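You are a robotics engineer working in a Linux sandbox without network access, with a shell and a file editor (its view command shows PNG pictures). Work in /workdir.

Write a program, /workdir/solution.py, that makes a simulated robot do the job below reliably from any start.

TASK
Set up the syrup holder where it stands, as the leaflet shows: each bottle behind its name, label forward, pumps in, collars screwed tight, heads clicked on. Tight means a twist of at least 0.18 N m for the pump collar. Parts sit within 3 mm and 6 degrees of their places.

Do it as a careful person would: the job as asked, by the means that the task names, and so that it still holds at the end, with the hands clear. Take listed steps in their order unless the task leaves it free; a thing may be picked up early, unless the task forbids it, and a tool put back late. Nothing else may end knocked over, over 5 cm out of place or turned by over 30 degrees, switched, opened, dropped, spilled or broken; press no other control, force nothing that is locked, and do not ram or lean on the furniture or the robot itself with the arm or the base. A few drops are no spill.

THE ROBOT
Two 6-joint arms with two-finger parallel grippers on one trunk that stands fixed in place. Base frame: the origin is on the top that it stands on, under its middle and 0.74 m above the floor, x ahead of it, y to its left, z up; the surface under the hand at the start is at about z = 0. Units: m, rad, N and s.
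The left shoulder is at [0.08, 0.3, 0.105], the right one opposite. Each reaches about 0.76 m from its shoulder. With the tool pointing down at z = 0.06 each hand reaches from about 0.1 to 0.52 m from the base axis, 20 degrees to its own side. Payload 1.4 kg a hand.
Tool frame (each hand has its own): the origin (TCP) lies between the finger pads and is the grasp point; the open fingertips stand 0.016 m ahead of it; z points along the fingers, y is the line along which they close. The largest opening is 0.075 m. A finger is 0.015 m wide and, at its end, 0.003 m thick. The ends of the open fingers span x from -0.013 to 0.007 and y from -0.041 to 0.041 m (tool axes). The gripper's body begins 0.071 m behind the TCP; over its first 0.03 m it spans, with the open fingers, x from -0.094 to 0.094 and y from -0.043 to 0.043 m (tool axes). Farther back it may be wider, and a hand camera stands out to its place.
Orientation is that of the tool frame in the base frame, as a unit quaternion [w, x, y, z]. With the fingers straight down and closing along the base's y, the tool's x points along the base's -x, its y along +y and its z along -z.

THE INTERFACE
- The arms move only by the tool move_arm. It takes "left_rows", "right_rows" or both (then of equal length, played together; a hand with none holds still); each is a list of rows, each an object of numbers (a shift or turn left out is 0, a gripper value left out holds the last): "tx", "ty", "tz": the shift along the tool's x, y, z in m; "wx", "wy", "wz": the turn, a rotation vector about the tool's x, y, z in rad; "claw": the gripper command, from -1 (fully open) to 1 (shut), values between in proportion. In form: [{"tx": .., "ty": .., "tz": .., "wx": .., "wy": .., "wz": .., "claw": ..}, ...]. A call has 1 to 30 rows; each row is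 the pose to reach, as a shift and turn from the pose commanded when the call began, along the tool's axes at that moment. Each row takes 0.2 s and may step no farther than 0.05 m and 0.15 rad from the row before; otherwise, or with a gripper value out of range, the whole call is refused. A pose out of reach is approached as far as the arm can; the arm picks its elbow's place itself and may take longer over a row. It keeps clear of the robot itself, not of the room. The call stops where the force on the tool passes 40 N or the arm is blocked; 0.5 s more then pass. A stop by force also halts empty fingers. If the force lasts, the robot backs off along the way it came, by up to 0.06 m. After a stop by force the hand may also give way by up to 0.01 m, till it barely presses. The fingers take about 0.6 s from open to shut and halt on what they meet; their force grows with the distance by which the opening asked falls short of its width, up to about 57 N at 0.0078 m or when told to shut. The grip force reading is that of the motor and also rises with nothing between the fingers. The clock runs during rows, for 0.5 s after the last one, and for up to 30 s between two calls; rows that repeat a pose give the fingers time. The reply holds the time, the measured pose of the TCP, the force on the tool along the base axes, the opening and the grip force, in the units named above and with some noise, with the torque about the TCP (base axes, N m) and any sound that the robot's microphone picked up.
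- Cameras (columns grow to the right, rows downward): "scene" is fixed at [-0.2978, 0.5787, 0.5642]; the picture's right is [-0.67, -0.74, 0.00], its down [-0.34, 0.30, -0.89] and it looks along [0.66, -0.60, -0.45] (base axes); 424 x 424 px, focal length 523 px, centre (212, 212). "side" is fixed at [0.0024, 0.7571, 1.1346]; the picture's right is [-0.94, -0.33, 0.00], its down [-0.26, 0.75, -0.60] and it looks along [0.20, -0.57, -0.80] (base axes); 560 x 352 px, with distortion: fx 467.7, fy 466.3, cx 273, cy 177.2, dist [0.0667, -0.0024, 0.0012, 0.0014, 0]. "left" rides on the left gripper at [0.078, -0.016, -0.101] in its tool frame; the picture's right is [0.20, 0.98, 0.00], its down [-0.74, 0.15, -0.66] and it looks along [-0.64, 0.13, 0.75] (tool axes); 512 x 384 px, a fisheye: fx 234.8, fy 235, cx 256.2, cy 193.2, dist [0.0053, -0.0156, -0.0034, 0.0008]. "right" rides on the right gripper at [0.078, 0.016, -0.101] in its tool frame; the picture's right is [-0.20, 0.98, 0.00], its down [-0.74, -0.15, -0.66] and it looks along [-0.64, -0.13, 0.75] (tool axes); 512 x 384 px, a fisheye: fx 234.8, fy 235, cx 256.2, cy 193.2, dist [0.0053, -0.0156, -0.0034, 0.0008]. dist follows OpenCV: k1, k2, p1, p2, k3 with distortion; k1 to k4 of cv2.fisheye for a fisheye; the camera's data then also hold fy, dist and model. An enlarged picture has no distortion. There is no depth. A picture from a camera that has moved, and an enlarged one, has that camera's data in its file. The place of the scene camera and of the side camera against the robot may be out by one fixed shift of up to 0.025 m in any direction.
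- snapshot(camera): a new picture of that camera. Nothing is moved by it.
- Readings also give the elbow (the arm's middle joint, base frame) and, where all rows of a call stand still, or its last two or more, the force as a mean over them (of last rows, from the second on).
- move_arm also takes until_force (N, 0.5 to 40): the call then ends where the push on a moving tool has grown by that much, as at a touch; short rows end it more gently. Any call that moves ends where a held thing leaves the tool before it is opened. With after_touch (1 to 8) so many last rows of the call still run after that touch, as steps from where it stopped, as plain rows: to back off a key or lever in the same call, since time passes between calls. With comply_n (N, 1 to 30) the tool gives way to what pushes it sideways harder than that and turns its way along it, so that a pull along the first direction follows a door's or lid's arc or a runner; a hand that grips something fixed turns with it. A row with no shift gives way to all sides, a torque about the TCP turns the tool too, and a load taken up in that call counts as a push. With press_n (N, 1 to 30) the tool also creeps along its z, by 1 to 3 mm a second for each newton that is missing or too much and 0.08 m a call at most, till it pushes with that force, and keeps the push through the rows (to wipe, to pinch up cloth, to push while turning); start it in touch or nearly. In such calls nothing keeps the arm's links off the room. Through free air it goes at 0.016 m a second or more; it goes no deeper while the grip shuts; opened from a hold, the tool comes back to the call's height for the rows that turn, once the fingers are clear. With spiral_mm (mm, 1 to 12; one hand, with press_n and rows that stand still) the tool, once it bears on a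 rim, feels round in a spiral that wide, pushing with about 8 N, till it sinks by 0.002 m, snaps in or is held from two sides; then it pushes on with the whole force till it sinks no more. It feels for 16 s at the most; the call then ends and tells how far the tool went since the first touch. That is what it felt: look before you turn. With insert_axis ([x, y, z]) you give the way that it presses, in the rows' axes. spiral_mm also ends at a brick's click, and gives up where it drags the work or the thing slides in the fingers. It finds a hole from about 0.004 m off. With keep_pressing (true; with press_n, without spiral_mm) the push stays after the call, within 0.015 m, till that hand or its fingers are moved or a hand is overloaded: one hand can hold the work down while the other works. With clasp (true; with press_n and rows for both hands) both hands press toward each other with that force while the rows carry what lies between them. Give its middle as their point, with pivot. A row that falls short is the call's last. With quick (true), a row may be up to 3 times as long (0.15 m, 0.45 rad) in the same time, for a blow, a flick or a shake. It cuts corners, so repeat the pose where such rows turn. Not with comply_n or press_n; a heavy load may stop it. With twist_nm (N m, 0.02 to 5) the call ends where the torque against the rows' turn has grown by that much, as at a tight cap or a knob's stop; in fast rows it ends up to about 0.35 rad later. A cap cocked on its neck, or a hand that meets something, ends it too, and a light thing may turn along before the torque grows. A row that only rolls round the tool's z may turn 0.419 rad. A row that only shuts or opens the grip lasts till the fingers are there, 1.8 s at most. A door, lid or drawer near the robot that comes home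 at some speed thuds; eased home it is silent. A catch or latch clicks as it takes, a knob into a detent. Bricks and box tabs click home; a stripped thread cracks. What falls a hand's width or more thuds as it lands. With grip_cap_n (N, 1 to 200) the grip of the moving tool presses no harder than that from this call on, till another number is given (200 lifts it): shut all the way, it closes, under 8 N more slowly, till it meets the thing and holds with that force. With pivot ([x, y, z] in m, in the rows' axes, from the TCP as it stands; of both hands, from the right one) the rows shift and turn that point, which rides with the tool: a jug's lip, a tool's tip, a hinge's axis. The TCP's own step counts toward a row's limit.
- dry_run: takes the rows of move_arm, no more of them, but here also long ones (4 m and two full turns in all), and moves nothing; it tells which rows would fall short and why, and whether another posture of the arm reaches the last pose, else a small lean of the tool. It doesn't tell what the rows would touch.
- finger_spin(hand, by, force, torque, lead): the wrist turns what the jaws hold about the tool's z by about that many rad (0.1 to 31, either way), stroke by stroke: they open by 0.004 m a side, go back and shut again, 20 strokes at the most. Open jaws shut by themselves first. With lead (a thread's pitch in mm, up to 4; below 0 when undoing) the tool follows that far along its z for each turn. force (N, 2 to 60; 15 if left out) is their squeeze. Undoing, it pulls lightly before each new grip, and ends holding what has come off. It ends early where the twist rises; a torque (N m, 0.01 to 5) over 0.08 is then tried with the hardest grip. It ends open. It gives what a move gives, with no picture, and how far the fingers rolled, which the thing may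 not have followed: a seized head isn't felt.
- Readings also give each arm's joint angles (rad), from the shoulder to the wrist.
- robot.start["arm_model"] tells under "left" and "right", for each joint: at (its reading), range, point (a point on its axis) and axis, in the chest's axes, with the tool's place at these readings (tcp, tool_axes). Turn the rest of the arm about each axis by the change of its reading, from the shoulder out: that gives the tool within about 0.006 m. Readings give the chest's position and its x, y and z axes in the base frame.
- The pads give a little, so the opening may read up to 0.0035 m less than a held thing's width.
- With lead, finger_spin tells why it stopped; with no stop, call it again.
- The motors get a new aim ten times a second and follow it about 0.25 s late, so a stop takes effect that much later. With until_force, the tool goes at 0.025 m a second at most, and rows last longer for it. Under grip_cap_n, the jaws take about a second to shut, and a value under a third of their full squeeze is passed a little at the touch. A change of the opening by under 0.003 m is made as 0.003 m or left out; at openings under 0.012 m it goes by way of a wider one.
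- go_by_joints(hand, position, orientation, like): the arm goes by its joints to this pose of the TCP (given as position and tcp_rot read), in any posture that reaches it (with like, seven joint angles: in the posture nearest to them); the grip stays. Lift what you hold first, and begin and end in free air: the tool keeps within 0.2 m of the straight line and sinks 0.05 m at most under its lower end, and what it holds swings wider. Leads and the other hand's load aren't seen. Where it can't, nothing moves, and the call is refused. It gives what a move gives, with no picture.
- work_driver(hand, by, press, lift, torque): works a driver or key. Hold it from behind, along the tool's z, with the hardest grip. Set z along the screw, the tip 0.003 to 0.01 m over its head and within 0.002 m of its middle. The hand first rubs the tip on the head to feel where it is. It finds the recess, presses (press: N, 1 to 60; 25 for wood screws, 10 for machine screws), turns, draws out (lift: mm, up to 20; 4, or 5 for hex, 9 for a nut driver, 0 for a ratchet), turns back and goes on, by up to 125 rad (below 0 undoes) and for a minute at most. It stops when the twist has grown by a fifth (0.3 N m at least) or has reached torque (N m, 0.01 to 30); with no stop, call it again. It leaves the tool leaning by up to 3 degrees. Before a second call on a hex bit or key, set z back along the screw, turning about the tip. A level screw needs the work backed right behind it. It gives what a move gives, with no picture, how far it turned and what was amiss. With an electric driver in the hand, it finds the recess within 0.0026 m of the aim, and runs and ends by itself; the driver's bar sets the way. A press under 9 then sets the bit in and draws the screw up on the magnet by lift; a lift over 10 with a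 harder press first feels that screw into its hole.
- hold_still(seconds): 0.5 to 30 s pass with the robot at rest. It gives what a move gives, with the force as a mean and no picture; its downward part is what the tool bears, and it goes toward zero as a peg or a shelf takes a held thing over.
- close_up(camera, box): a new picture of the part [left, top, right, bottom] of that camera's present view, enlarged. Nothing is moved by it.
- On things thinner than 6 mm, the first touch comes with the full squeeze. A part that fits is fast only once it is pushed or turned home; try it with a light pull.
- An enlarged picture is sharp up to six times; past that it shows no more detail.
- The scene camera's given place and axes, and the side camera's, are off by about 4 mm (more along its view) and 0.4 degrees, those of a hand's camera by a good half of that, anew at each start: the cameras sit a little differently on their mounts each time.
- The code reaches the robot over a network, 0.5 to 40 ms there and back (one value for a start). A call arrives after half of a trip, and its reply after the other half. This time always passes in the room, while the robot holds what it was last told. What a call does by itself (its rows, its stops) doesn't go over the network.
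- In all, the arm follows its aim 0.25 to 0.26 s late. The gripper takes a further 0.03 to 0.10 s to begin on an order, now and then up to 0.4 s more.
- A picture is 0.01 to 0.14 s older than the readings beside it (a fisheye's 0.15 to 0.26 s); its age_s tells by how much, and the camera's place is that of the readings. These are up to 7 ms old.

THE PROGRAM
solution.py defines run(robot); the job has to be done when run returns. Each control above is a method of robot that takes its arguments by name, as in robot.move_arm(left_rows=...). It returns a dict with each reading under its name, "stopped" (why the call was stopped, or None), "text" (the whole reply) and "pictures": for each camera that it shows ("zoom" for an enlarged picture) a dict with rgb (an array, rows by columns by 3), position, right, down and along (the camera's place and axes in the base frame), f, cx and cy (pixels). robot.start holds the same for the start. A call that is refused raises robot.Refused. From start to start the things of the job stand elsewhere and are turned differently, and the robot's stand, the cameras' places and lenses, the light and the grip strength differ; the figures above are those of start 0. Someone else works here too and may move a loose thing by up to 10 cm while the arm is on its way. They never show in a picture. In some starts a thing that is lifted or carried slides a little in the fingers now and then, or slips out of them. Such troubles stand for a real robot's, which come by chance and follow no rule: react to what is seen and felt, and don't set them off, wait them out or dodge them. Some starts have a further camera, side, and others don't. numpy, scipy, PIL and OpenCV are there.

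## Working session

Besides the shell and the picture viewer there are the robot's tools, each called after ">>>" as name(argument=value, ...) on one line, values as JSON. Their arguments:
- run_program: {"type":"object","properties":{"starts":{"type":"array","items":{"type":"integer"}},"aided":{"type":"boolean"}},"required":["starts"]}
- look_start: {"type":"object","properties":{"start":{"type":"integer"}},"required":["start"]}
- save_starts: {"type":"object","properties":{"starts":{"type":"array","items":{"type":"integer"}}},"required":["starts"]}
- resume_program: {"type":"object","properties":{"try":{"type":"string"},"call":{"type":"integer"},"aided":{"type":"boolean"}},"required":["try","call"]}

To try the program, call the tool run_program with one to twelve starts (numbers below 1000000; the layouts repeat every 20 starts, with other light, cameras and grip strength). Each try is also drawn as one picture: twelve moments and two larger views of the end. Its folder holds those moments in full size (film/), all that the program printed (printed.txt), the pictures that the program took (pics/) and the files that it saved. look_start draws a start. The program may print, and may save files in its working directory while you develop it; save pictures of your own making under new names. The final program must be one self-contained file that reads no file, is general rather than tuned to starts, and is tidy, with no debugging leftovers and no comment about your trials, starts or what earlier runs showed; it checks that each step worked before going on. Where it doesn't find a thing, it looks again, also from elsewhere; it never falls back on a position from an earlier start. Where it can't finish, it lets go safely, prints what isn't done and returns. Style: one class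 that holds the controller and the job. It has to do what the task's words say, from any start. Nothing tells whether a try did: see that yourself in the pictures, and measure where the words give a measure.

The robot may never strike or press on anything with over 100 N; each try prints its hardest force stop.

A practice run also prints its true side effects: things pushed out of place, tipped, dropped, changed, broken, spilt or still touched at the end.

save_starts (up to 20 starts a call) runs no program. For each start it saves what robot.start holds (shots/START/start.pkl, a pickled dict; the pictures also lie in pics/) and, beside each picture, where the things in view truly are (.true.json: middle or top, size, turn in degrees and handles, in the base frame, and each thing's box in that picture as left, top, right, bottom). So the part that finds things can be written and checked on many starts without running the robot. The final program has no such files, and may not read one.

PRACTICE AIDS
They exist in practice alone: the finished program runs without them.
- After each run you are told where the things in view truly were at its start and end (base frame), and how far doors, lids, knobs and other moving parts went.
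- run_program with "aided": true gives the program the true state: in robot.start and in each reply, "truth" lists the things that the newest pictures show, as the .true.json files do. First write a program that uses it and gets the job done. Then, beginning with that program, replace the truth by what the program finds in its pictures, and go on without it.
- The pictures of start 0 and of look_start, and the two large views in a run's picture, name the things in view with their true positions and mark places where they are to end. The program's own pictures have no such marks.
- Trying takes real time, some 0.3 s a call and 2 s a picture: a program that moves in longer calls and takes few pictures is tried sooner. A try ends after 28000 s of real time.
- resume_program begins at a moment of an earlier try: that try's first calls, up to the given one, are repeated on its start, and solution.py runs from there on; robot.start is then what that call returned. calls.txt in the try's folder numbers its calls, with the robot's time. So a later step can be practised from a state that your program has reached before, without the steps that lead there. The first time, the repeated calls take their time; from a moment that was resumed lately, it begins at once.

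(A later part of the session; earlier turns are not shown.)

```bash
cd /workdir; wc -l dev/syrup.py; sed -n 1,420p dev/syrup.py
```

```text
1216 dev/syrup.py
"""Sets up the syrup holder: bottles in, pumps in, collars tight, heads on."""
import itertools
import time
from types import SimpleNamespace as Record

import cv2
import numpy as np
from scipy.ndimage import gaussian_filter1d
from scipy.spatial import ConvexHull, cKDTree
from scipy.spatial.transform import Rotation

MM, DEG = 0.001, np.pi / 180
X, Y, Z = np.eye(3)
OTHER = {"left": "right", "right": "left"}
SIDE = {"left": 1, "right": -1}


# ---------------------------------------------------------------- poses

def frame(position=(0, 0, 0), turn=(0, 0, 0)):
    """4 x 4 poses from positions and rotation vectors."""
    position, turn = np.broadcast_arrays(np.array(position, float), np.array(turn, float))
    pose = np.tile(np.eye(4), position.shape[:-1] + (1, 1))
    pose[..., :3, :3] = Rotation.from_rotvec(turn.reshape(-1, 3).copy()).as_matrix().reshape(pose[..., :3, :3].shape)
    pose[..., :3, 3] = position
    return pose


def about(axis, angle):
    return frame(turn=np.multiply.outer(angle, axis))


def rotvec(pose):
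    return Rotation.from_matrix(pose[..., :3, :3].reshape(-1, 3, 3)).as_rotvec().reshape(pose.shape[:-2] + (3,))


def inverse(pose):
    return np.linalg.inv(pose)


def carried(pose, points):
    """The points of a body that has this pose (or each of these poses)."""
    return points @ np.swapaxes(pose[..., :3, :3], -1, -2) + pose[..., None, :3, 3]


def nudged(pose, step):
    """Shifts a pose by step[:3] and turns it about its own origin by step[3:]."""
    step = np.asarray(step, float)
    moved = frame(turn=step[..., 3:]) @ pose
    moved[..., :3, 3] = pose[..., :3, 3] + step[..., :3]
    return moved


def between(start, end):
    """The step that nudges start to end."""
    return np.concatenate([end[..., :3, 3] - start[..., :3, 3], rotvec(end @ inverse(start))], -1)


def raised(pose, height):
    return frame(np.multiply.outer(height, Z)) @ pose


def backed(pose, distance):
    return pose @ frame(np.multiply.outer(distance, -Z))


def leaning(position, azimuth, tilt):
    """A tool pose whose fingers close level and point down, leaning toward the azimuth."""
    return frame(position) @ about(Z, azimuth) @ about(Y, np.pi - np.asarray(tilt))


def cross(a, b):
    return a[..., (1, 2, 0)] * b[..., (2, 0, 1)] - a[..., (2, 0, 1)] * b[..., (1, 2, 0)]


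def twists(pose, axes):
    """World twists (6 x 6) of shifts along these axes and of turns about them through the pose's origin."""
    twist = np.zeros((6, 6))
    twist[:3, :3] = twist[3:, 3:] = axes
    twist[:3, 3:] = cross(pose[:3, 3], axes.T).T
    return twist


def unit(vectors):
    return vectors / np.sqrt(dot(vectors, vectors) + 1e-24)[..., None]


def dot(a, b):
    return np.einsum("...i,...i", a, b)


# ---------------------------------------------------------------- the arms

JOINT_AXES = (Z, Y, Y, Y, X, Z)
LINKS = np.array([(0.02, 0, 0), (0, 0, 0.264), (0, 0, 0.2523), (0, 0, 0.074), (0, 0, 0), (0.044, 0, 0.1663)])
JOINT_RANGE = np.array([(-2.0, -0.75, 0.2, -1.296, -1.4, -2.059), (2.0, 1.9, 2.6, 1.776, 1.4, 2.059)])
USUAL_JOINTS = np.array([0, 0.1, 1.3, 1.3, 0, 0])
JOINT_LAG = 0.15 * DEG  # by which friction keeps a joint behind its command
JOINT_STIFFNESS = np.array([80, 85, 70, 20, 14, 10])
LINK_MASSES = np.array([0, 1.0, 0.9, 0.6, 0, 0.5])
# How far an arm may be from its readings: zero, play, sag and scale of each joint,
# then the foot's pose, the tool's pose, and a rest that changes with the posture.
ARM_DOUBT = np.r_[[1.8 * DEG] * 6, [0.25 * DEG] * 6, [0.2 * DEG] * 6, [0.3 * DEG] * 6, [3 * MM] * 3, [0.8 * DEG] * 3,
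                  [2 * MM] * 3, [1 * DEG] * 3, [0.8 * MM] * 3, [0.2 * DEG] * 3]


def chain(foot, joints):
    """The frame at the end of each link; the last one is the tool."""
    frames = [foot]
    for k, (axis, link) in enumerate(zip(JOINT_AXES, LINKS)):
        frames.append(frames[-1] @ about(axis, joints[..., k]) @ frame(link))
    return np.stack(frames[1:], -3)


def joints_for(foot, tool):
    """Joint angles for tool poses; out of reach, the elbow comes out straight."""
    tool = inverse(foot) @ tool
    wrist = tool[..., :3, 3] - tool[..., :3, :3] @ LINKS[5]
    swing = np.arctan2(wrist[..., 1], wrist[..., 0])
    local = about(Z, -swing) @ tool
    pitch = np.arctan2(local[..., 0, 2], local[..., 2, 2]) % (2 * np.pi)
    out = np.hypot(wrist[..., 0], wrist[..., 1]) - LINKS[0, 0] - LINKS[3, 2] * np.sin(pitch)
    up = wrist[..., 2] - LINKS[3, 2] * np.cos(pitch)
    upper, fore = LINKS[1:3, 2]
    elbow = np.arccos(np.clip((out ** 2 + up ** 2 - upper ** 2 - fore ** 2) / (2 * upper * fore), -1, 1))
    shoulder = np.arctan2(out, up) - np.arctan2(fore * np.sin(elbow), upper + fore * np.cos(elbow))
    return np.stack([swing, shoulder, elbow, pitch - shoulder - elbow, -np.arcsin(np.clip(local[..., 1, 2], -1, 1)),
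                     np.arctan2(local[..., 1, 0], local[..., 1, 1])], -1)


def slack(joints):
    """The least angle by which any joint is inside its range."""
    return np.minimum(joints - JOINT_RANGE[0], JOINT_RANGE[1] - joints).min(-1)


# ---------------------------------------------------------------- shapes
# A shape is a list of convex solids. A tint weighs log red, green and blue so that
# the sum is greater inside the solid's outline than outside; ANY takes any contrast.

DARK, LIGHT, ANY = (-0.33, -0.33, -0.33), (0.33, 0.33, 0.33), (0, 0, 0)
GREY, YELLOW = (-0.7, 0.1, 0.9), (0.6, 0.4, -1.0)
# Log red and log blue over green of each syrup, against grey; its name is printed in the same hue.
FLAVOURS = {"vanilla": (0.09, -0.21), "caramel": (0.11, -0.035), "mint": (-0.14, -0.15)}


def marks(a, b, face, back, outward, tint):
    """Sample points of an edge: place, direction, the two faces' normals, the way out, the tint."""
    length = np.linalg.norm(b - a)
    count = max(1, round(length / np.clip(length / 12, 3 * MM, 12 * MM)))
    return np.array([[a + (b - a) * (k + 0.5) / count, (b - a) / length, face, back, outward, tint]
                     for k in range(count)], float)


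def solid(corners, tint=None, opaque=True):
    """A convex solid from its corners in mm; with a tint, its outline is looked for."""
    corners = np.array(corners, float) * MM
    hull = ConvexHull(corners)
    normals, edges, skin = hull.equations[:, :3], [np.zeros((0, 6, 3))], []
    radius = np.linalg.norm(corners - corners.mean(0), axis=1).max()
    for i, triangle in enumerate(hull.simplices):
        a, b, c = corners[triangle]
        n = int(np.ceil(max(map(np.linalg.norm, (b - a, c - b, a - c))) / max(8 * MM, radius / 4)))
        skin += [a + (b - a) * u / n + (c - a) * v / n for u in range(n + 1) for v in range(n + 1 - u)]
        for k, j in enumerate(hull.neighbors[i]):
            if tint and j > i and normals[i] @ normals[j] < 0.999:
                edges.append(marks(*corners[np.delete(triangle, k)], normals[i], normals[j],
                                   normals[i] + normals[j], tint))
    return Record(planes=np.unique(hull.equations.round(6), axis=0), corners=corners, edges=np.concatenate(edges),
                  middle=corners.mean(0), radius=radius, skin=np.array(skin), tint=tint, opaque=opaque)


def patch(corners, normal, tint):
    """A flat, convex patch of colour that shows from one side."""
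    corners = np.array(corners, float) * MM
    edges = [marks(a, b, normal, 0 * normal, unit(a + b - 2 * corners.mean(0)), tint)
             for a, b in zip(corners, np.roll(corners, 1, 0))]
    return Record(planes=None, edges=np.concatenate(edges), tint=tint)


def rim(corners, tint):
    """The near edges of a level face, where it meets the sides below it."""
    edges = patch(corners, Z, tint).edges
    edges[:, 3] = -unit(cross(edges[:, 1], Z) * dot(cross(edges[:, 1], Z), edges[:, 4])[:, None])
    return Record(planes=None, edges=edges)


def ring(radius, z, half=0):
    """Corners of a level circle, or of a square with corners of that radius."""
    angles = (np.arange(24) + 0.5) * np.pi / 12
    way = np.c_[np.cos(angles), np.sin(angles)]
    return np.c_[1.004 * radius * way + max(half - radius, 0) * np.sign(way), np.full(24, z)]


def lathed(*stations):
    return np.vstack([ring(*station) for station in stations])


def block(xs, ys, zs):
    return [(x, y, z) for x in xs for y in ys for z in zs]


def plate(x, ys, zs):
    return [(x, ys[0], zs[0]), (x, ys[1], zs[0]), (x, ys[1], zs[1]), (x, ys[0], zs[1])]


def shape(*parts):
    solids = [part for part in parts if part.planes is not None]
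    skin = np.vstack([part.corners for part in solids] + [part.skin for part in solids])
    cells = np.where(np.arange(len(skin)) < sum(len(part.corners) for part in solids), 4 * MM, 8 * MM)
    _, sparse = np.unique(np.c_[np.round(skin / cells[:, None]), cells], axis=0, return_index=True)
    return Record(solids=solids, edges=np.concatenate([part.edges for part in parts]), skin=skin[sparse])


POCKETS = (75 * MM, 0.0, -75 * MM)
BOARD_TOP, POCKET_FLOOR, HOLDER_TOP, BOTTLE_TOP = 8 * MM, 8 * MM, 34 * MM, 130 * MM
COLLAR_SEAT, THREAD_LENGTH, THREAD_TURN, HEAD_SEAT = 118.5 * MM, 7 * MM, 720 * DEG, 158 * MM
TIGHT = 0.3  # N m; the job asks for 0.18, and the torque reading is rough
RACK_HOLES = [(90 * MM, y * MM, 126 * MM) for y in (-62, -127, -192)]
BOARD = shape(solid(block((-145, 145), (-230, 230), (-8, 0)), opaque=False),
              patch([(-145, -230, 0), (145, -230, 0), (145, 230, 0), (-145, 230, 0)], Z, GREY))
RACK = shape(solid(block((68, 112), (-224, -30), (118, 126))), solid(block((68, 112), (-224, -216), (0, 118))),
             solid(block((68, 112), (-38, -30), (0, 118))))
LEAFLET_ROOM = shape(solid(block((160, 400), (-700, -90), (-8, 280)), opaque=False))
ROOM = shape(*[solid(lathed((75, 0), (75, 150)) + (80, side * 300, 0), opaque=False) for side in (1, -1)],
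             *[solid(block((-100, 700), (side * 520, side * 900), (0, 200)), opaque=False) for side in (1, -1)],
             solid(lathed((70, 0), (70, 700)), opaque=False))
HOLDER = shape(solid(block((-36, 36), (-113, 113), (4, 34)), DARK),
               *[patch(ring(0, 34.4, 27.5)[::6] + (0, y / MM, 0), Z, DARK) for y in POCKETS],
               *[patch(plate(-36.4, (y / MM - 31.4, y / MM + 31.4), (12, 29.6)), -X, LIGHT) for y in POCKETS])
LABEL = patch(plate(-26.4, (-20, 20), (41, 80.9)), -X, LIGHT)
BOTTLE = shape(solid(lathed((5, 2, 24.3), (5, 96, 24.3)), ANY), rim(ring(5, 96, 24.3), LIGHT),
               solid(lathed((6, 0, 26), (6, 96, 26), (10, 102, 23.5), (13.7, 112)), opaque=False),
               solid(lathed((13.7, 112), (13.7, 130)), opaque=False))
LABELLED_BOTTLE = Record(solids=BOTTLE.solids, skin=BOTTLE.skin, edges=np.concatenate([BOTTLE.edges, LABEL.edges]))
PUMP = shape(solid(lathed((3, -121), (3, -46)), ANY), solid(lathed((3, -46), (7.4, -40), (7.4, 0)), ANY),
             solid(lathed((13.6, 0), (13.6, 2.7)), ANY), solid(lathed((7.9, 2.7), (7.9, 19.5), (6.3, 21)), DARK),
             solid(lathed((4.5, 21), (4.5, 41)), ANY), patch(ring(4.2, 41.1), Z, LIGHT))
COLLAR = shape(solid(lathed((18.3, 0), (18.3, 14), (17.6, 18)), YELLOW), patch(ring(8.7, 18.1), Z, DARK))
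HEAD = shape(solid(lathed((12, 0), (12, 11)), DARK), solid(lathed((14, 11.5), (14, 19.5), (12.3, 22)), DARK),
             solid([(x, y, z + 17) for x in (-13, -39) for y, z, _ in ring(3.4, 0)[::2]], DARK),
             solid([(x + 0.85 * u, y, z - 0.53 * u) for x, z in ((-37, 16.5), (-41.7, 9.3))
                    for u, y, _ in ring(3.4, 0)[::2]], DARK))
# Sections of a finger from its tip: z, the x of its back, the y of its inner and outer face.
FINGER_SECTIONS = ((16, -4.6, 0, 2.8), (-11, -28, 0.8, 7.6), (-34, -49, 2.3, 17))
FINGERS = {side: shape(*[solid([(x, side * y, z) for z, back, *ys in pair for x in (7, back) for y in ys], DARK)
                         for pair in zip(FINGER_SECTIONS, FINGER_SECTIONS[1:])],
                       solid(np.multiply(block((7, -94), (5, 25), (-62, -52)) + block((7, -49), (3, 17), (-34,))
                                         + [(-94, 7, -40), (-94, 22, -40), (-33, 5, -13)], (1, side, 1))))
           for side in (1, -1)}
PALM = shape(solid(block((-94, 8), (-55, 55), (-88, -56))), solid(lathed((31, -88), (31, -200)) - (44, 0, 0)))
CAMERA = shape(solid(block((-13, 13), (-13, 13), (-26, -1))))
STALK = shape(solid(block((-20, -19), (-7, 7), (-135, -118)) + block((82, 83), (-20, 20), (-120, -106)), opaque=False))
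FOREARM = MM * lathed(*[(40, z) for z in range(-280, 41, 40)])[::3]
# The point between the pads that goes on a thing's axis. For each kind: the radius where it is held,
# the height of that place, the tool's tilts, and how far off its turn may be when first found.
PINCH = frame((-2 * MM, 0, 11 * MM))
GRIPS = {"bottle": Record(radius=13.7 * MM, height=122 * MM, tilts=(10, 18, 26, 34, 42), turn=15, lift=42 * MM, mass=0.35),
         "pump": Record(radius=7.9 * MM, height=14.5 * MM, tilts=(30, 36, 42, 48), turn=0, lift=130 * MM, mass=0),
         "collar": Record(radius=18.3 * MM, height=11.5 * MM, tilts=(5, 12, 19, 26), turn=0, lift=50 * MM, mass=0),
         "head": Record(radius=14 * MM, height=15 * MM, tilts=(12, 19, 26, 33), turn=15, lift=20 * MM, mass=0)}
AZIMUTHS = np.arange(36) * 10 * DEG
STANDOFF, COLLAR_OPENING = 40 * MM, 49 * MM
# Places from which the left hand sees the table (x, y, z, azimuth, tilt); the right hand's are mirrored.
VIEWPOINTS = ((0.21, 0.22, 0.225, -45, 28), (0.34, 0.25, 0.225, -55, 30), (0.225, 0.10, 0.235, -20, 34))


def moved(edges, pose):
    return np.hstack([carried(pose, edges[:, :1]), edges[:, 1:5] @ pose[:3, :3].T, edges[:, 5:]])


def showing(edges, eye):
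    """Which edge points lie on an outline as seen from the eye (or each eye), in the shape's frame."""
    front = eye @ edges[:, 2].T - dot(edges[:, 2], edges[:, 0])
    back = eye @ edges[:, 3].T - dot(edges[:, 3], edges[:, 0])
    grazing = 0.2 * np.linalg.norm(eye - edges[:, 0].mean(0), axis=-1, keepdims=True) * ~edges[:, 3].any(1)
    return (front > grazing) != (back > 0)


def pierces(part, starts, ends, margins):
    """Which segments, given in the solid's frame, pass within their margins of it."""
    a, b = (points @ part.planes[:, :3].T + part.planes[:, 3] - margins[:, None] for points in (starts, ends))
    crossing = a / np.where(a == b, 1e-12, a - b)
    enters = np.where(a > 0, np.where(b > 0, 2, crossing), 0).max(1)
    return enters < np.where((a <= 0) & (b > 0), crossing, 1).min(1)


def gaps(points, things):
    """For each row of points, the least distance to any of these things, up to 0.05 m."""
    least = np.full(len(points), 0.05)
    low, high = points.min(1) - 0.05, points.max(1) + 0.05
    for thing in things:
        for part in thing.shape.solids:
            corners = carried(thing.world, part.corners)
            rows = np.nonzero(((corners.max(0) > low) & (corners.min(0) < high)).all(1))[0]
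            which, k = np.nonzero(((points[rows] > corners.min(0) - 0.05) & (points[rows] < corners.max(0) + 0.05)).all(2))
            local = carried(inverse(thing.world), points[rows[which], k])
            np.minimum.at(least, rows[which], (local @ part.planes[:, :3].T + part.planes[:, 3]).max(1))
    return least


# ---------------------------------------------------------------- pictures

def pixels(view, points):
    """Where points in the camera's frame show; pixel centres lie at whole numbers."""
    x, y, z = np.moveaxis(points, -1, 0)
    if view.fisheye is None:
        scale = 1 / np.maximum(z, 1e-3)
    else:
        radius = np.hypot(x, y) + 1e-9
        angle = np.minimum(np.arctan2(radius, z), 1.5)
        scale = angle * np.polyval(np.array([*view.fisheye[::-1], 1], angle.dtype), angle * angle) / radius
    return np.stack([x * scale, y * scale], -1) * view.focal + view.centre


def framed(view, at, border=4):
    size = np.array(view.image.shape[1::-1])
    inside = ((at > border) & (at < size - border)).all(-1)
    if view.fisheye is not None:
        inside &= dot(at - size / 2, at - size / 2) < (size[0] / 2 - border - 4) ** 2
    return inside


def colours(view, at):
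    """Log colours at these pixels."""
    flat = np.resize(np.clip(at, -9, 999).astype(np.float32), (at.size // 1024 + 1, 512, 2))
    found = cv2.remap(view.image, flat, None, cv2.INTER_LINEAR, borderMode=cv2.BORDER_REPLICATE)
    return found.reshape(-1, 3)[:at.size // 2].reshape(at.shape[:-1] + (3,))


def hues(colour):
    return colour[..., ::2] - colour[..., 1:2]


def tinted(change, tint):
    """How strongly a change of log colour is the one that the tint expects."""
    return np.where(tint.any(-1), dot(change, tint), np.abs(change).mean(-1))


def nearest_edges(view, at, normal, tint, window):
    """Offset along each normal of the best edge within its window, and that edge's strength."""
    reach = int(window.max()) + 4
    steps = np.arange(-reach, reach + 1.0)
    line = at[:, None] + steps[:, None] * normal[:, None]
    aside = normal[:, None, ::-1] * (1.5, -1.5)
    profile = (colours(view, line - aside) + colours(view, line) + colours(view, line + aside)) / 3
    slope = tinted(-gaussian_filter1d(profile, 0.9, axis=1, order=1, mode="nearest"), tint[:, None])
    before, peak, after = slope[:, :-2], slope[:, 1:-1], slope[:, 2:]
    offset = steps[1:-1] + np.clip(0.5 * (before - after) / np.minimum(before - 2 * peak + after, -1e-9), -1, 1)
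    valid = (peak > before) & (peak >= after) & (abs(offset) < window[:, None]) & framed(view, line[:, 1:-1], 1)
    best = np.argmax(valid * np.maximum(peak, 0) ** 0.7 * np.exp(-(offset / window[:, None]) ** 2), axis=1)
    rows = np.arange(len(at))
    return offset[rows, best], (peak * valid)[rows, best]


def contrast(view, edges, poses, reach):
    """For each pose of a shape, the mean contrast across its outline, and the share of that which is in sight."""
    local = inverse(view.pose) @ poses
    which, k = np.nonzero(showing(edges, inverse(local)[:, :3, 3]))
    turned = np.float32(local[:, :3] @ np.dstack([edges[:, (0, 1, 4)], np.tile((1, 0, 0), (len(edges), 1))]).reshape(-1, 4).T)
    point, along, outward = np.moveaxis(turned.reshape(len(poses), 3, -1, 3)[which, :, k], -1, 0)
    across = unit(cross(along, point))
    across *= float(reach) * np.sign(dot(across, outward))[:, None]
    inner, outer = pixels(view, point - across), pixels(view, point + across)
    seen = framed(view, inner) & framed(view, outer)
    seen[seen] = ~view.covered[tuple(outer[seen].astype(int).T[::-1])]
    change = colours(view, inner[seen]) - colours(view, outer[seen])
    value = np.tanh(tinted(change, edges[k[seen], 5]) / 0.4) - 0.05
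    sums = [np.bincount(which[seen], weights, len(poses)) for weights in (value, None)]
    return sums / (np.bincount(which, None, len(poses)) + 3)


class SyrupStation:
    """The controller and the job.

    One Kalman filter holds the errors of both arms, the mounts of the hand cameras and the poses of
    all parts, each relative to what it stands on, sits in or is held by. Outlines in the hand cameras'
    pictures correct it, and all moves are planned for where the fingers truly are.
    """

    def __init__(self, robot):
        self.robot = robot
        self.random = np.random.default_rng(0)
        self.cov = np.zeros((0, 0))
        self.things, self.arms = [], {}
        start = robot.start
        for hand in OTHER:
            points = np.array(start["arm_model"][hand]["point"]) + start["chest position"]
            self.arms[hand] = Record(hand=hand, foot=frame((*points[0, :2], points[1, 2])), joints=USUAL_JOINTS,
                                     play=np.zeros(6), load=0.0, error=0 * ARM_DOUBT, at=self.slots(ARM_DOUBT),
                                     parent=None, held=None, fingers={})
        self.note(start)
        for hand, arm in self.arms.items():
            picture = start["pictures"][hand]
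            axes = Rotation.from_matrix(np.transpose([picture[key] for key in ("right", "down", "along")]))
            mount = inverse(arm.read) @ frame(picture["position"], axes.as_rotvec())
            arm.camera = self.add("camera", CAMERA, arm, mount, (2.5, 2.5, 2.5, 0.25, 0.25, 0.25))
            arm.fingers = {side: self.add("finger", FINGERS[side], arm) for side in FINGERS}
            arm.parts = [arm.camera, self.add("palm", PALM, arm), self.add("stalk", STALK, arm), *arm.fingers.values()]
        self.add("room", ROOM, None)
        self.board = self.add("board", BOARD, None, frame((0.33, 0, BOARD_TOP)), (50, 70, 1, 0.1, 0.1, 8))
        self.holder = self.add("holder", HOLDER, self.board, np.eye(4), (50, 50, 0.3, 0.1, 0.1, 5))
        self.rack = self.add("rack", RACK, self.board)
        self.add("rack", LEAFLET_ROOM, self.board)
        self.pumps = [self.add("pump", PUMP, self.rack, frame(hole), (1, 1, 0.3, 0.5, 0.5, 0)) for hole in RACK_HOLES]
        self.bottles, self.collars, self.heads = ([self.add(kind, form, self.board) for _ in POCKETS] for kind, form
                                                  in (("bottle", BOTTLE), ("collar", COLLAR), ("head", HEAD)))
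        for bottle, flavour in zip(self.bottles, FLAVOURS):
            bottle.name, bottle.faces = flavour, np.zeros(4)
        for thing in self.things:
            thing.lost = self.standing(thing) and thing is not self.holder
        self.names = np.zeros((3, 3))

    # ------------------------------------------------------------ the filter

    def slots(self, doubt):
        size = len(self.cov)
        self.cov = np.pad(self.cov, (0, len(doubt)))
        self.cov[size:, size:] = np.diag(doubt ** 2)
        return slice(size, len(self.cov))
```

```bash
cd /workdir; cat solution.py; cat dev/rig.py; cat dev/ed.py; cat dev/dry.py
```

```text
import sys; sys.path.insert(0,'/workdir/dev')
from rig import *
def run(robot):
    r=Tap(robot); s=undump(r,'/workdir/dev/s_35.pkl'); s.keep=True; s.loud=False
    try:
        s.places=[Record(y=y,bottle=b,pump=p,collar=c,head=h,turned=0,twist=0) for y,b,p,c,h in zip(POCKETS,s.bottles,s.pumps,s.collars,s.heads)]
        p=s.places[1]; c=p.head; s.focus=[c,p.pump,p.bottle]
        def tt(): return ' '.join('%s %d %d %d y%d t%d'%(t['name'][-6:-3],*np.round(np.array(t['centre'])/MM),t['yaw'],t['tilt']) for t in r.truth if 'centre' in t and abs(t['centre'][0]-.26)<.025 and abs(t['centre'][1])<.02)
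        def tr(tag='',z=.17):
            h=arm.hand; F=s.reply[h+'_contact_force']
            s.loosen(c,(.3,.2,.3,.3,.5,.3)); s.look(other,carried(p.bottle.world,z*Z[None])[0],.05)
            print(tag,tt(),'F',np.round(F),fmt(inverse(seat())@c.world))
        for f in (s.put_bottle,s.put_pump,s.put_collar,s.tighten): f(p); print(f.__name__,r.n,tt(),p.twist,round(p.turned/DEG),fmt(p.collar.pose))
        arm,seat=s.fetch(c,lambda: frame(p.bottle.world[:3,3]+.158*Z)@frame(turn=rotvec(s.holder.world))); other=s.arms[OTHER[arm.hand]]
        s.loud=True; s.focus=[c,p.pump]
        s.carry(arm,raised(seat(),.03)); s.lower(arm,seat,.018,0,.7*MM); s.loud=False; tr('hover')
        for h in (.011,.005,0):
            s.move(arm,[s.holding_at(arm,raised(seat(),h))],speed=.02); tr(h)
        for F in (4,4,4,4):
            s.press(arm,np.r_[np.linspace(0,F,4)[1:],F]); tr('+F%d'%F)
        s.press(arm,np.linspace(0,-16,6)[1:]); tr('  back')
        s.grip(arm,.044); tr('open'); dump(s,'/workdir/dev/c_35.pkl')
    except Exception: traceback.print_exc(limit=-3); dump(s,'/tmp/fail.pkl')
    finally: r.save()
"""Dev harness: logs every call, keeps pictures for offline replay."""
import sys, pickle, time, copy, os, traceback
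sys.path.insert(0,'/workdir/dev')
import numpy as np
np.set_printoptions(precision=4,suppress=True,linewidth=190)
import syrup
from syrup import *
class Tap:
    def __init__(s,robot):
        s._r=robot; s.start=robot.start; s.Refused=robot.Refused; s.log=[]; s.n=0; s.t0=time.time(); s.busy=0; s.truth=robot.start.get('truth')
    def __getattr__(s,name):
        if name.startswith('_'): raise AttributeError(name)
        def call(**k):
            t=time.time(); r=getattr(s._r,name)(**k); s.n+=1; s.busy+=time.time()-t
            s.log.append((name,k,{a:({c:{x:y for x,y in p.items() if x!='rgb'} for c,p in b.items()} if a=='pictures' else b) for a,b in r.items()}))
            if 'truth' in r: s.truth=r['truth']
            extra=[l for l in r['text'].split('\n') if l.strip() and not l.startswith(('t:','left_','right_','chest','left joints','right joints','truth','taken','head pan')) and 'times; it' not in l]
            if extra or r['stopped']: print('   !',s.n,name,r['stopped'],extra)
            return r
        return call
    def save(s):
        pickle.dump(({a:b for a,b in s.start.items()},s.log),open('log.pkl','wb')); print('calls',s.n,'real time %.0f, in calls %.0f'%(time.time()-s.t0,s.busy))
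class Replay:
    class Refused(Exception): pass
    def __init__(s,run):
        import glob, cv2
        s.start,s.log=pickle.load(open(run+'/log.pkl','rb')); s.n=0; s.truth=s.start.get('truth')
        s.files=sorted((f for f in glob.glob(run+'/pics/*.png') if not os.path.basename(f).startswith('000')),key=lambda f:int(os.path.basename(f).split('_')[0]))
        s.k=len(s.files)-sum(len(l[2]['pictures']) for l in s.log); s.files=s.files[s.k:]; s.k=0
    def __getattr__(s,name):
        if name.startswith('_'): raise AttributeError(name)
        def call(**k):
            nm,_,r=s.log[s.n]; s.n+=1
            assert nm==name,(s.n,nm,name)
            r=dict(r); r['pictures']={c:dict(p) for c,p in r['pictures'].items()}
            for p in r['pictures'].values():
                p['rgb']=cv2.imread(s.files[s.k])[:,:,::-1].copy(); s.k+=1
            if 'truth' in r: s.truth=r['truth']
            return r
        return call
def rgb(view,gain=1.3): return np.clip(255*((np.exp(view.image)-20).clip(0)/255*gain)**0.75,0,255).astype(np.uint8)
def shown(view,sc=1.5):
    im=cv2.resize(rgb(view),None,fx=sc,fy=sc,interpolation=cv2.INTER_CUBIC)
    for f,mm in getattr(view,'fits',[]):
        for u,m in zip(f,mm):
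            cv2.circle(im,tuple(np.int32(((u+.5)*sc-.5)*8)),7,(0,255,0) if m else (255,0,0),-1,cv2.LINE_AA,3)
    return im
def tile(ims,cols,out='/workdir/pics/m.png'):
    h=max(i.shape[0] for i in ims);w=max(i.shape[1] for i in ims);rows=-(-len(ims)//cols)
    W=np.zeros((rows*h,cols*w,3),np.uint8)
    for i,im in enumerate(ims): W[i//cols*h:i//cols*h+im.shape[0],i%cols*w:i%cols*w+im.shape[1]]=im
    cv2.imwrite(out,W[:,:,::-1])
def fmt(T): return '(%.1f %.1f %.1f | %.1f %.1f %.1f)'%(*T[:3,3]/MM,np.degrees(np.arcsin(T[0,2])),np.degrees(np.arcsin(T[1,2])),np.degrees(np.arctan2(T[1,0],T[0,0])))
def true_things(truth_list):
    out=[]
    for t in truth_list:
        n=t['name']
        if 'centre' not in t or 'yaw' not in t: continue
        c=np.array(t['centre']); yaw=(t['yaw']+90)*DEG
        if 'bottle' in n: out.append((n.split()[0],frame(c-.065*Z,yaw*Z)))
        elif 'collar' in n: out.append(('collar',frame(c-.009*Z)))
        elif 'pump head' in n: out.append(('head',frame(c-.011*Z,yaw*Z)@frame((.0155,0,0))))
        elif n=='syrup pump': out.append(('pump',frame(c+.04*Z)))
        elif 'holder' in n: out.append(('holder',frame(c-.017*Z,yaw*Z)))
        elif 'drying board' in n: out.append(('board',frame((c[0],c[1],.008),yaw*Z)))
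    return out
def errors(s,truth,kinds=None):
    """estimate minus truth, relative to the holder"""
    T=true_things(truth); H=[p for n,p in T if n=='holder']
    if not H: return 'no holder in truth'
    out=[]
    for t in s.things:
        c=[p for n,p in T if n==t.name]
        if not c or t is s.holder or (kinds and t.kind not in kinds): continue
        w=H[0]@inverse(s.holder.world)@t.world; p=min(c,key=lambda p:np.linalg.norm(p[:3,3]-w[:3,3])); d=between(p,w)
        out.append('%s%s(%.0f %.0f%s)'%(t.name[:3],'LOST' if t.lost else '',d[0]/MM,d[1]/MM,'' if t.kind in('collar','pump') else ' %.0f°'%(d[5]/DEG)))
    return ' '.join(out)
class Dev(SyrupStation):
    loud=False; keep=False; focus=()
    def move(s,arm,*a,**k):
        r=s.robot
        if isinstance(r,Replay):
            while True:
                kw=r.log[r.n][1]; rep=r.move_arm()
                if 'play' in kw: arm.play=kw['play']
                s.note(rep)
                if 'play' in kw: return not rep['stopped']
        w0=arm.world; ok=super().move(arm,*a,**k); r.log[-1][1]['play']=arm.play
        if s.loud:
            d=between(np.array(a[0][-1]),arm.world); m=between(w0,np.array(a[0][-1])); h=arm.hand
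            print('  move',r.n,h[0],'by',(m[:3]/MM).round(1),'%.0f°'%(np.linalg.norm(m[3:])/DEG),'off',(d[:3]/MM).round(1),(d[3:]/DEG).round(1),'F',np.round(s.reply[h+'_contact_force']),'w %.1f'%(arm.width/MM))
        return ok
    def fit(s,view,*a,**k):
        view.found=None; g=super().fit(view,*a,**k)
        if view.found is not None: view.fits=getattr(view,'fits',[])+[(view.found.at,view.matched&g)]
        return g
    def look(s,arm,target=None,radius=.06):
        t=time.time(); v=super().look(arm,target,radius)
        if s.loud: print('  look',s.robot.n,arm.hand[0],'W' if target is None else 'Z','ok' if v.good else 'BAD',' '.join('%s %d:%.2f'%(x.name[:3],x.seen,x.match) for x in s.things if x.seen>=15 and (x in s.focus or x.match<.45)),*['held'+fmt(a.held.world) for a in s.arms.values() if a.held])
        if s.keep:
            import cv2; cv2.imwrite('v%03d.jpg'%s.robot.n,shown(v,1.3)[:,:,::-1])
        return v
def picfile(run,n):
    """picture taken by call n (1-based) of a logged run"""
    r=Replay(run); return r.files[sum(len(l[2]['pictures']) for l in r.log[:n-1])]

def dump(s,name):
    d={k:v for k,v in vars(s).items() if k!='robot'}; d['base']=getattr(s,'base',42)+s.robot.n; pickle.dump(d,open(name,'wb')); print('dumped',name,'at call',d['base'])
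def undump(robot,path,cls=None):
    s=(cls or Dev).__new__(cls or Dev); vars(s).update(pickle.load(open(path,'rb'))); s.robot=robot
    for t in s.things:
        t.shape={'bottle':LABELLED_BOTTLE if t.kind=='bottle' and t.faces[0]>.1 else BOTTLE,'pump':PUMP,'collar':COLLAR,'head':HEAD,'holder':HOLDER}.get(t.kind,t.shape)
    return s
def tru(s,*names):
    return '; '.join('%s %s yaw %s tilt %s'%(t['name'][:12],t['centre'],t['yaw'],t['tilt']) for t in s.robot.truth if any(n in t['name'] for n in names))
class Ed:
    def __init__(s,f='/workdir/dev/syrup.py'): s.f=f; s.s=open(f).read()
    def rep(s,a,b,all=False):
        assert s.s.count(a)>=1,('missing',a)
        assert all or s.s.count(a)==1,('many',a)
        s.s=s.s.replace(a,b)
    def span(s,a,b,new):
        i=s.s.index(a); j=s.s.index(b,i+1) if b else len(s.s); s.s=s.s[:i]+new+s.s[j:]
    def method(s,name,new):
        import re
        i=s.s.index('    def '+name+'('); m=re.compile(r'^(    def |    # ---|def )',re.M).search(s.s,i+5)
        j=m.start() if m else len(s.s); s.s=s.s[:i]+(new.strip('\n')+'\n\n' if new.strip() else '')+s.s[j:]
    def save(s): open(s.f,'w').write(s.s); compile(s.s,s.f,'exec')
"""Kinematic dry run of the job's planning on a layout: perfect arms, perfect sight."""
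from rig import *
import json,glob
class Dry(SyrupStation):
    def __init__(s,n):
        st=pickle.load(open('/workdir/shots/%d/start.pkl'%n,'rb')); super().__init__(Record(start=st,n=0)); s.out=[]
        T=[]
        for f in glob.glob('/workdir/shots/%d/pics/*.true.json'%n):
            j=json.load(open(f)); j=j if isinstance(j,list) else next(v for v in j.values() if isinstance(v,list))
            for x in true_things(j):
                if not any(x[0]==y[0] and np.allclose(x[1],y[1],atol=2e-3) for y in T): T.append(x)
        g=lambda k:[p for m,p in T if m==k]
        s.board.pose=g('board')[0]; B=inverse(s.board.pose); s.holder.pose=B@g('holder')[0]
        for b in s.bottles: b.pose=B@g(b.name)[0]; b.faces[0]=1
        for c,p in zip(s.collars,g('collar')): c.pose=B@p
        for c,p in zip(s.heads,g('head')): c.pose=B@p
        s.missing=(3-len(g('collar')),3-len(g('head')))
        for t in s.things: t.lost=False
        s.names=np.eye(3); s.update(); s.least=1; s.reply={'stopped':None}; s.moves=0
    def move(s,arm,poses,claw=None,speed=.15,**k):
        poses=np.array(poses); sl=s.reaches(arm,poses).min(); s.moves+=1
        if sl<0.02: s.out.append('SLACK%.2f'%sl)
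        arm.joints=joints_for(arm.foot,poses[-1]); arm.read=poses[-1]
        if claw is not None: arm.width=claw
        s.update(); return True
    def grip(s,arm,width,**k):
        arm.width=width or 2*GRIPS[s.target.kind].radius-1*MM; s.update()
    def look(s,arm,target=None,radius=0):
        for t in s.things: t.seen,t.match=99,.9
        return Record(good=True)
    def pick(s,thing,plan):
        s.target=thing; t=plan.goal@plan.grasp
        s.out.append('%s:%s%d/%d'%(thing.name[:3],plan.arm.hand[0],np.degrees(np.arctan2(t[1,2],t[0,2])),round(np.degrees(np.arccos(-t[2,2]))))); super().pick(thing,plan)
def places(s): s.places=[Record(y=y,bottle=b,pump=p,collar=c,head=h,turned=0,twist=0) for y,b,p,c,h in zip(POCKETS,s.bottles,s.pumps,s.collars,s.heads)]
if __name__=='__main__':
    for n in eval(sys.argv[1]):
        s=Dry(n); t=time.time()
        try:
            s.rise(); places(s)
            for step in sys.argv[2].split(','):
                for p in s.places: getattr(s,step)(p)
        except RuntimeError as x: s.out.append('FAIL '+str(x)); dump(s,'/tmp/f%d.pkl'%n)
        print(n,s.missing if any(s.missing) else '','%.0fs'%(time.time()-t),*s.out,flush=True)
```

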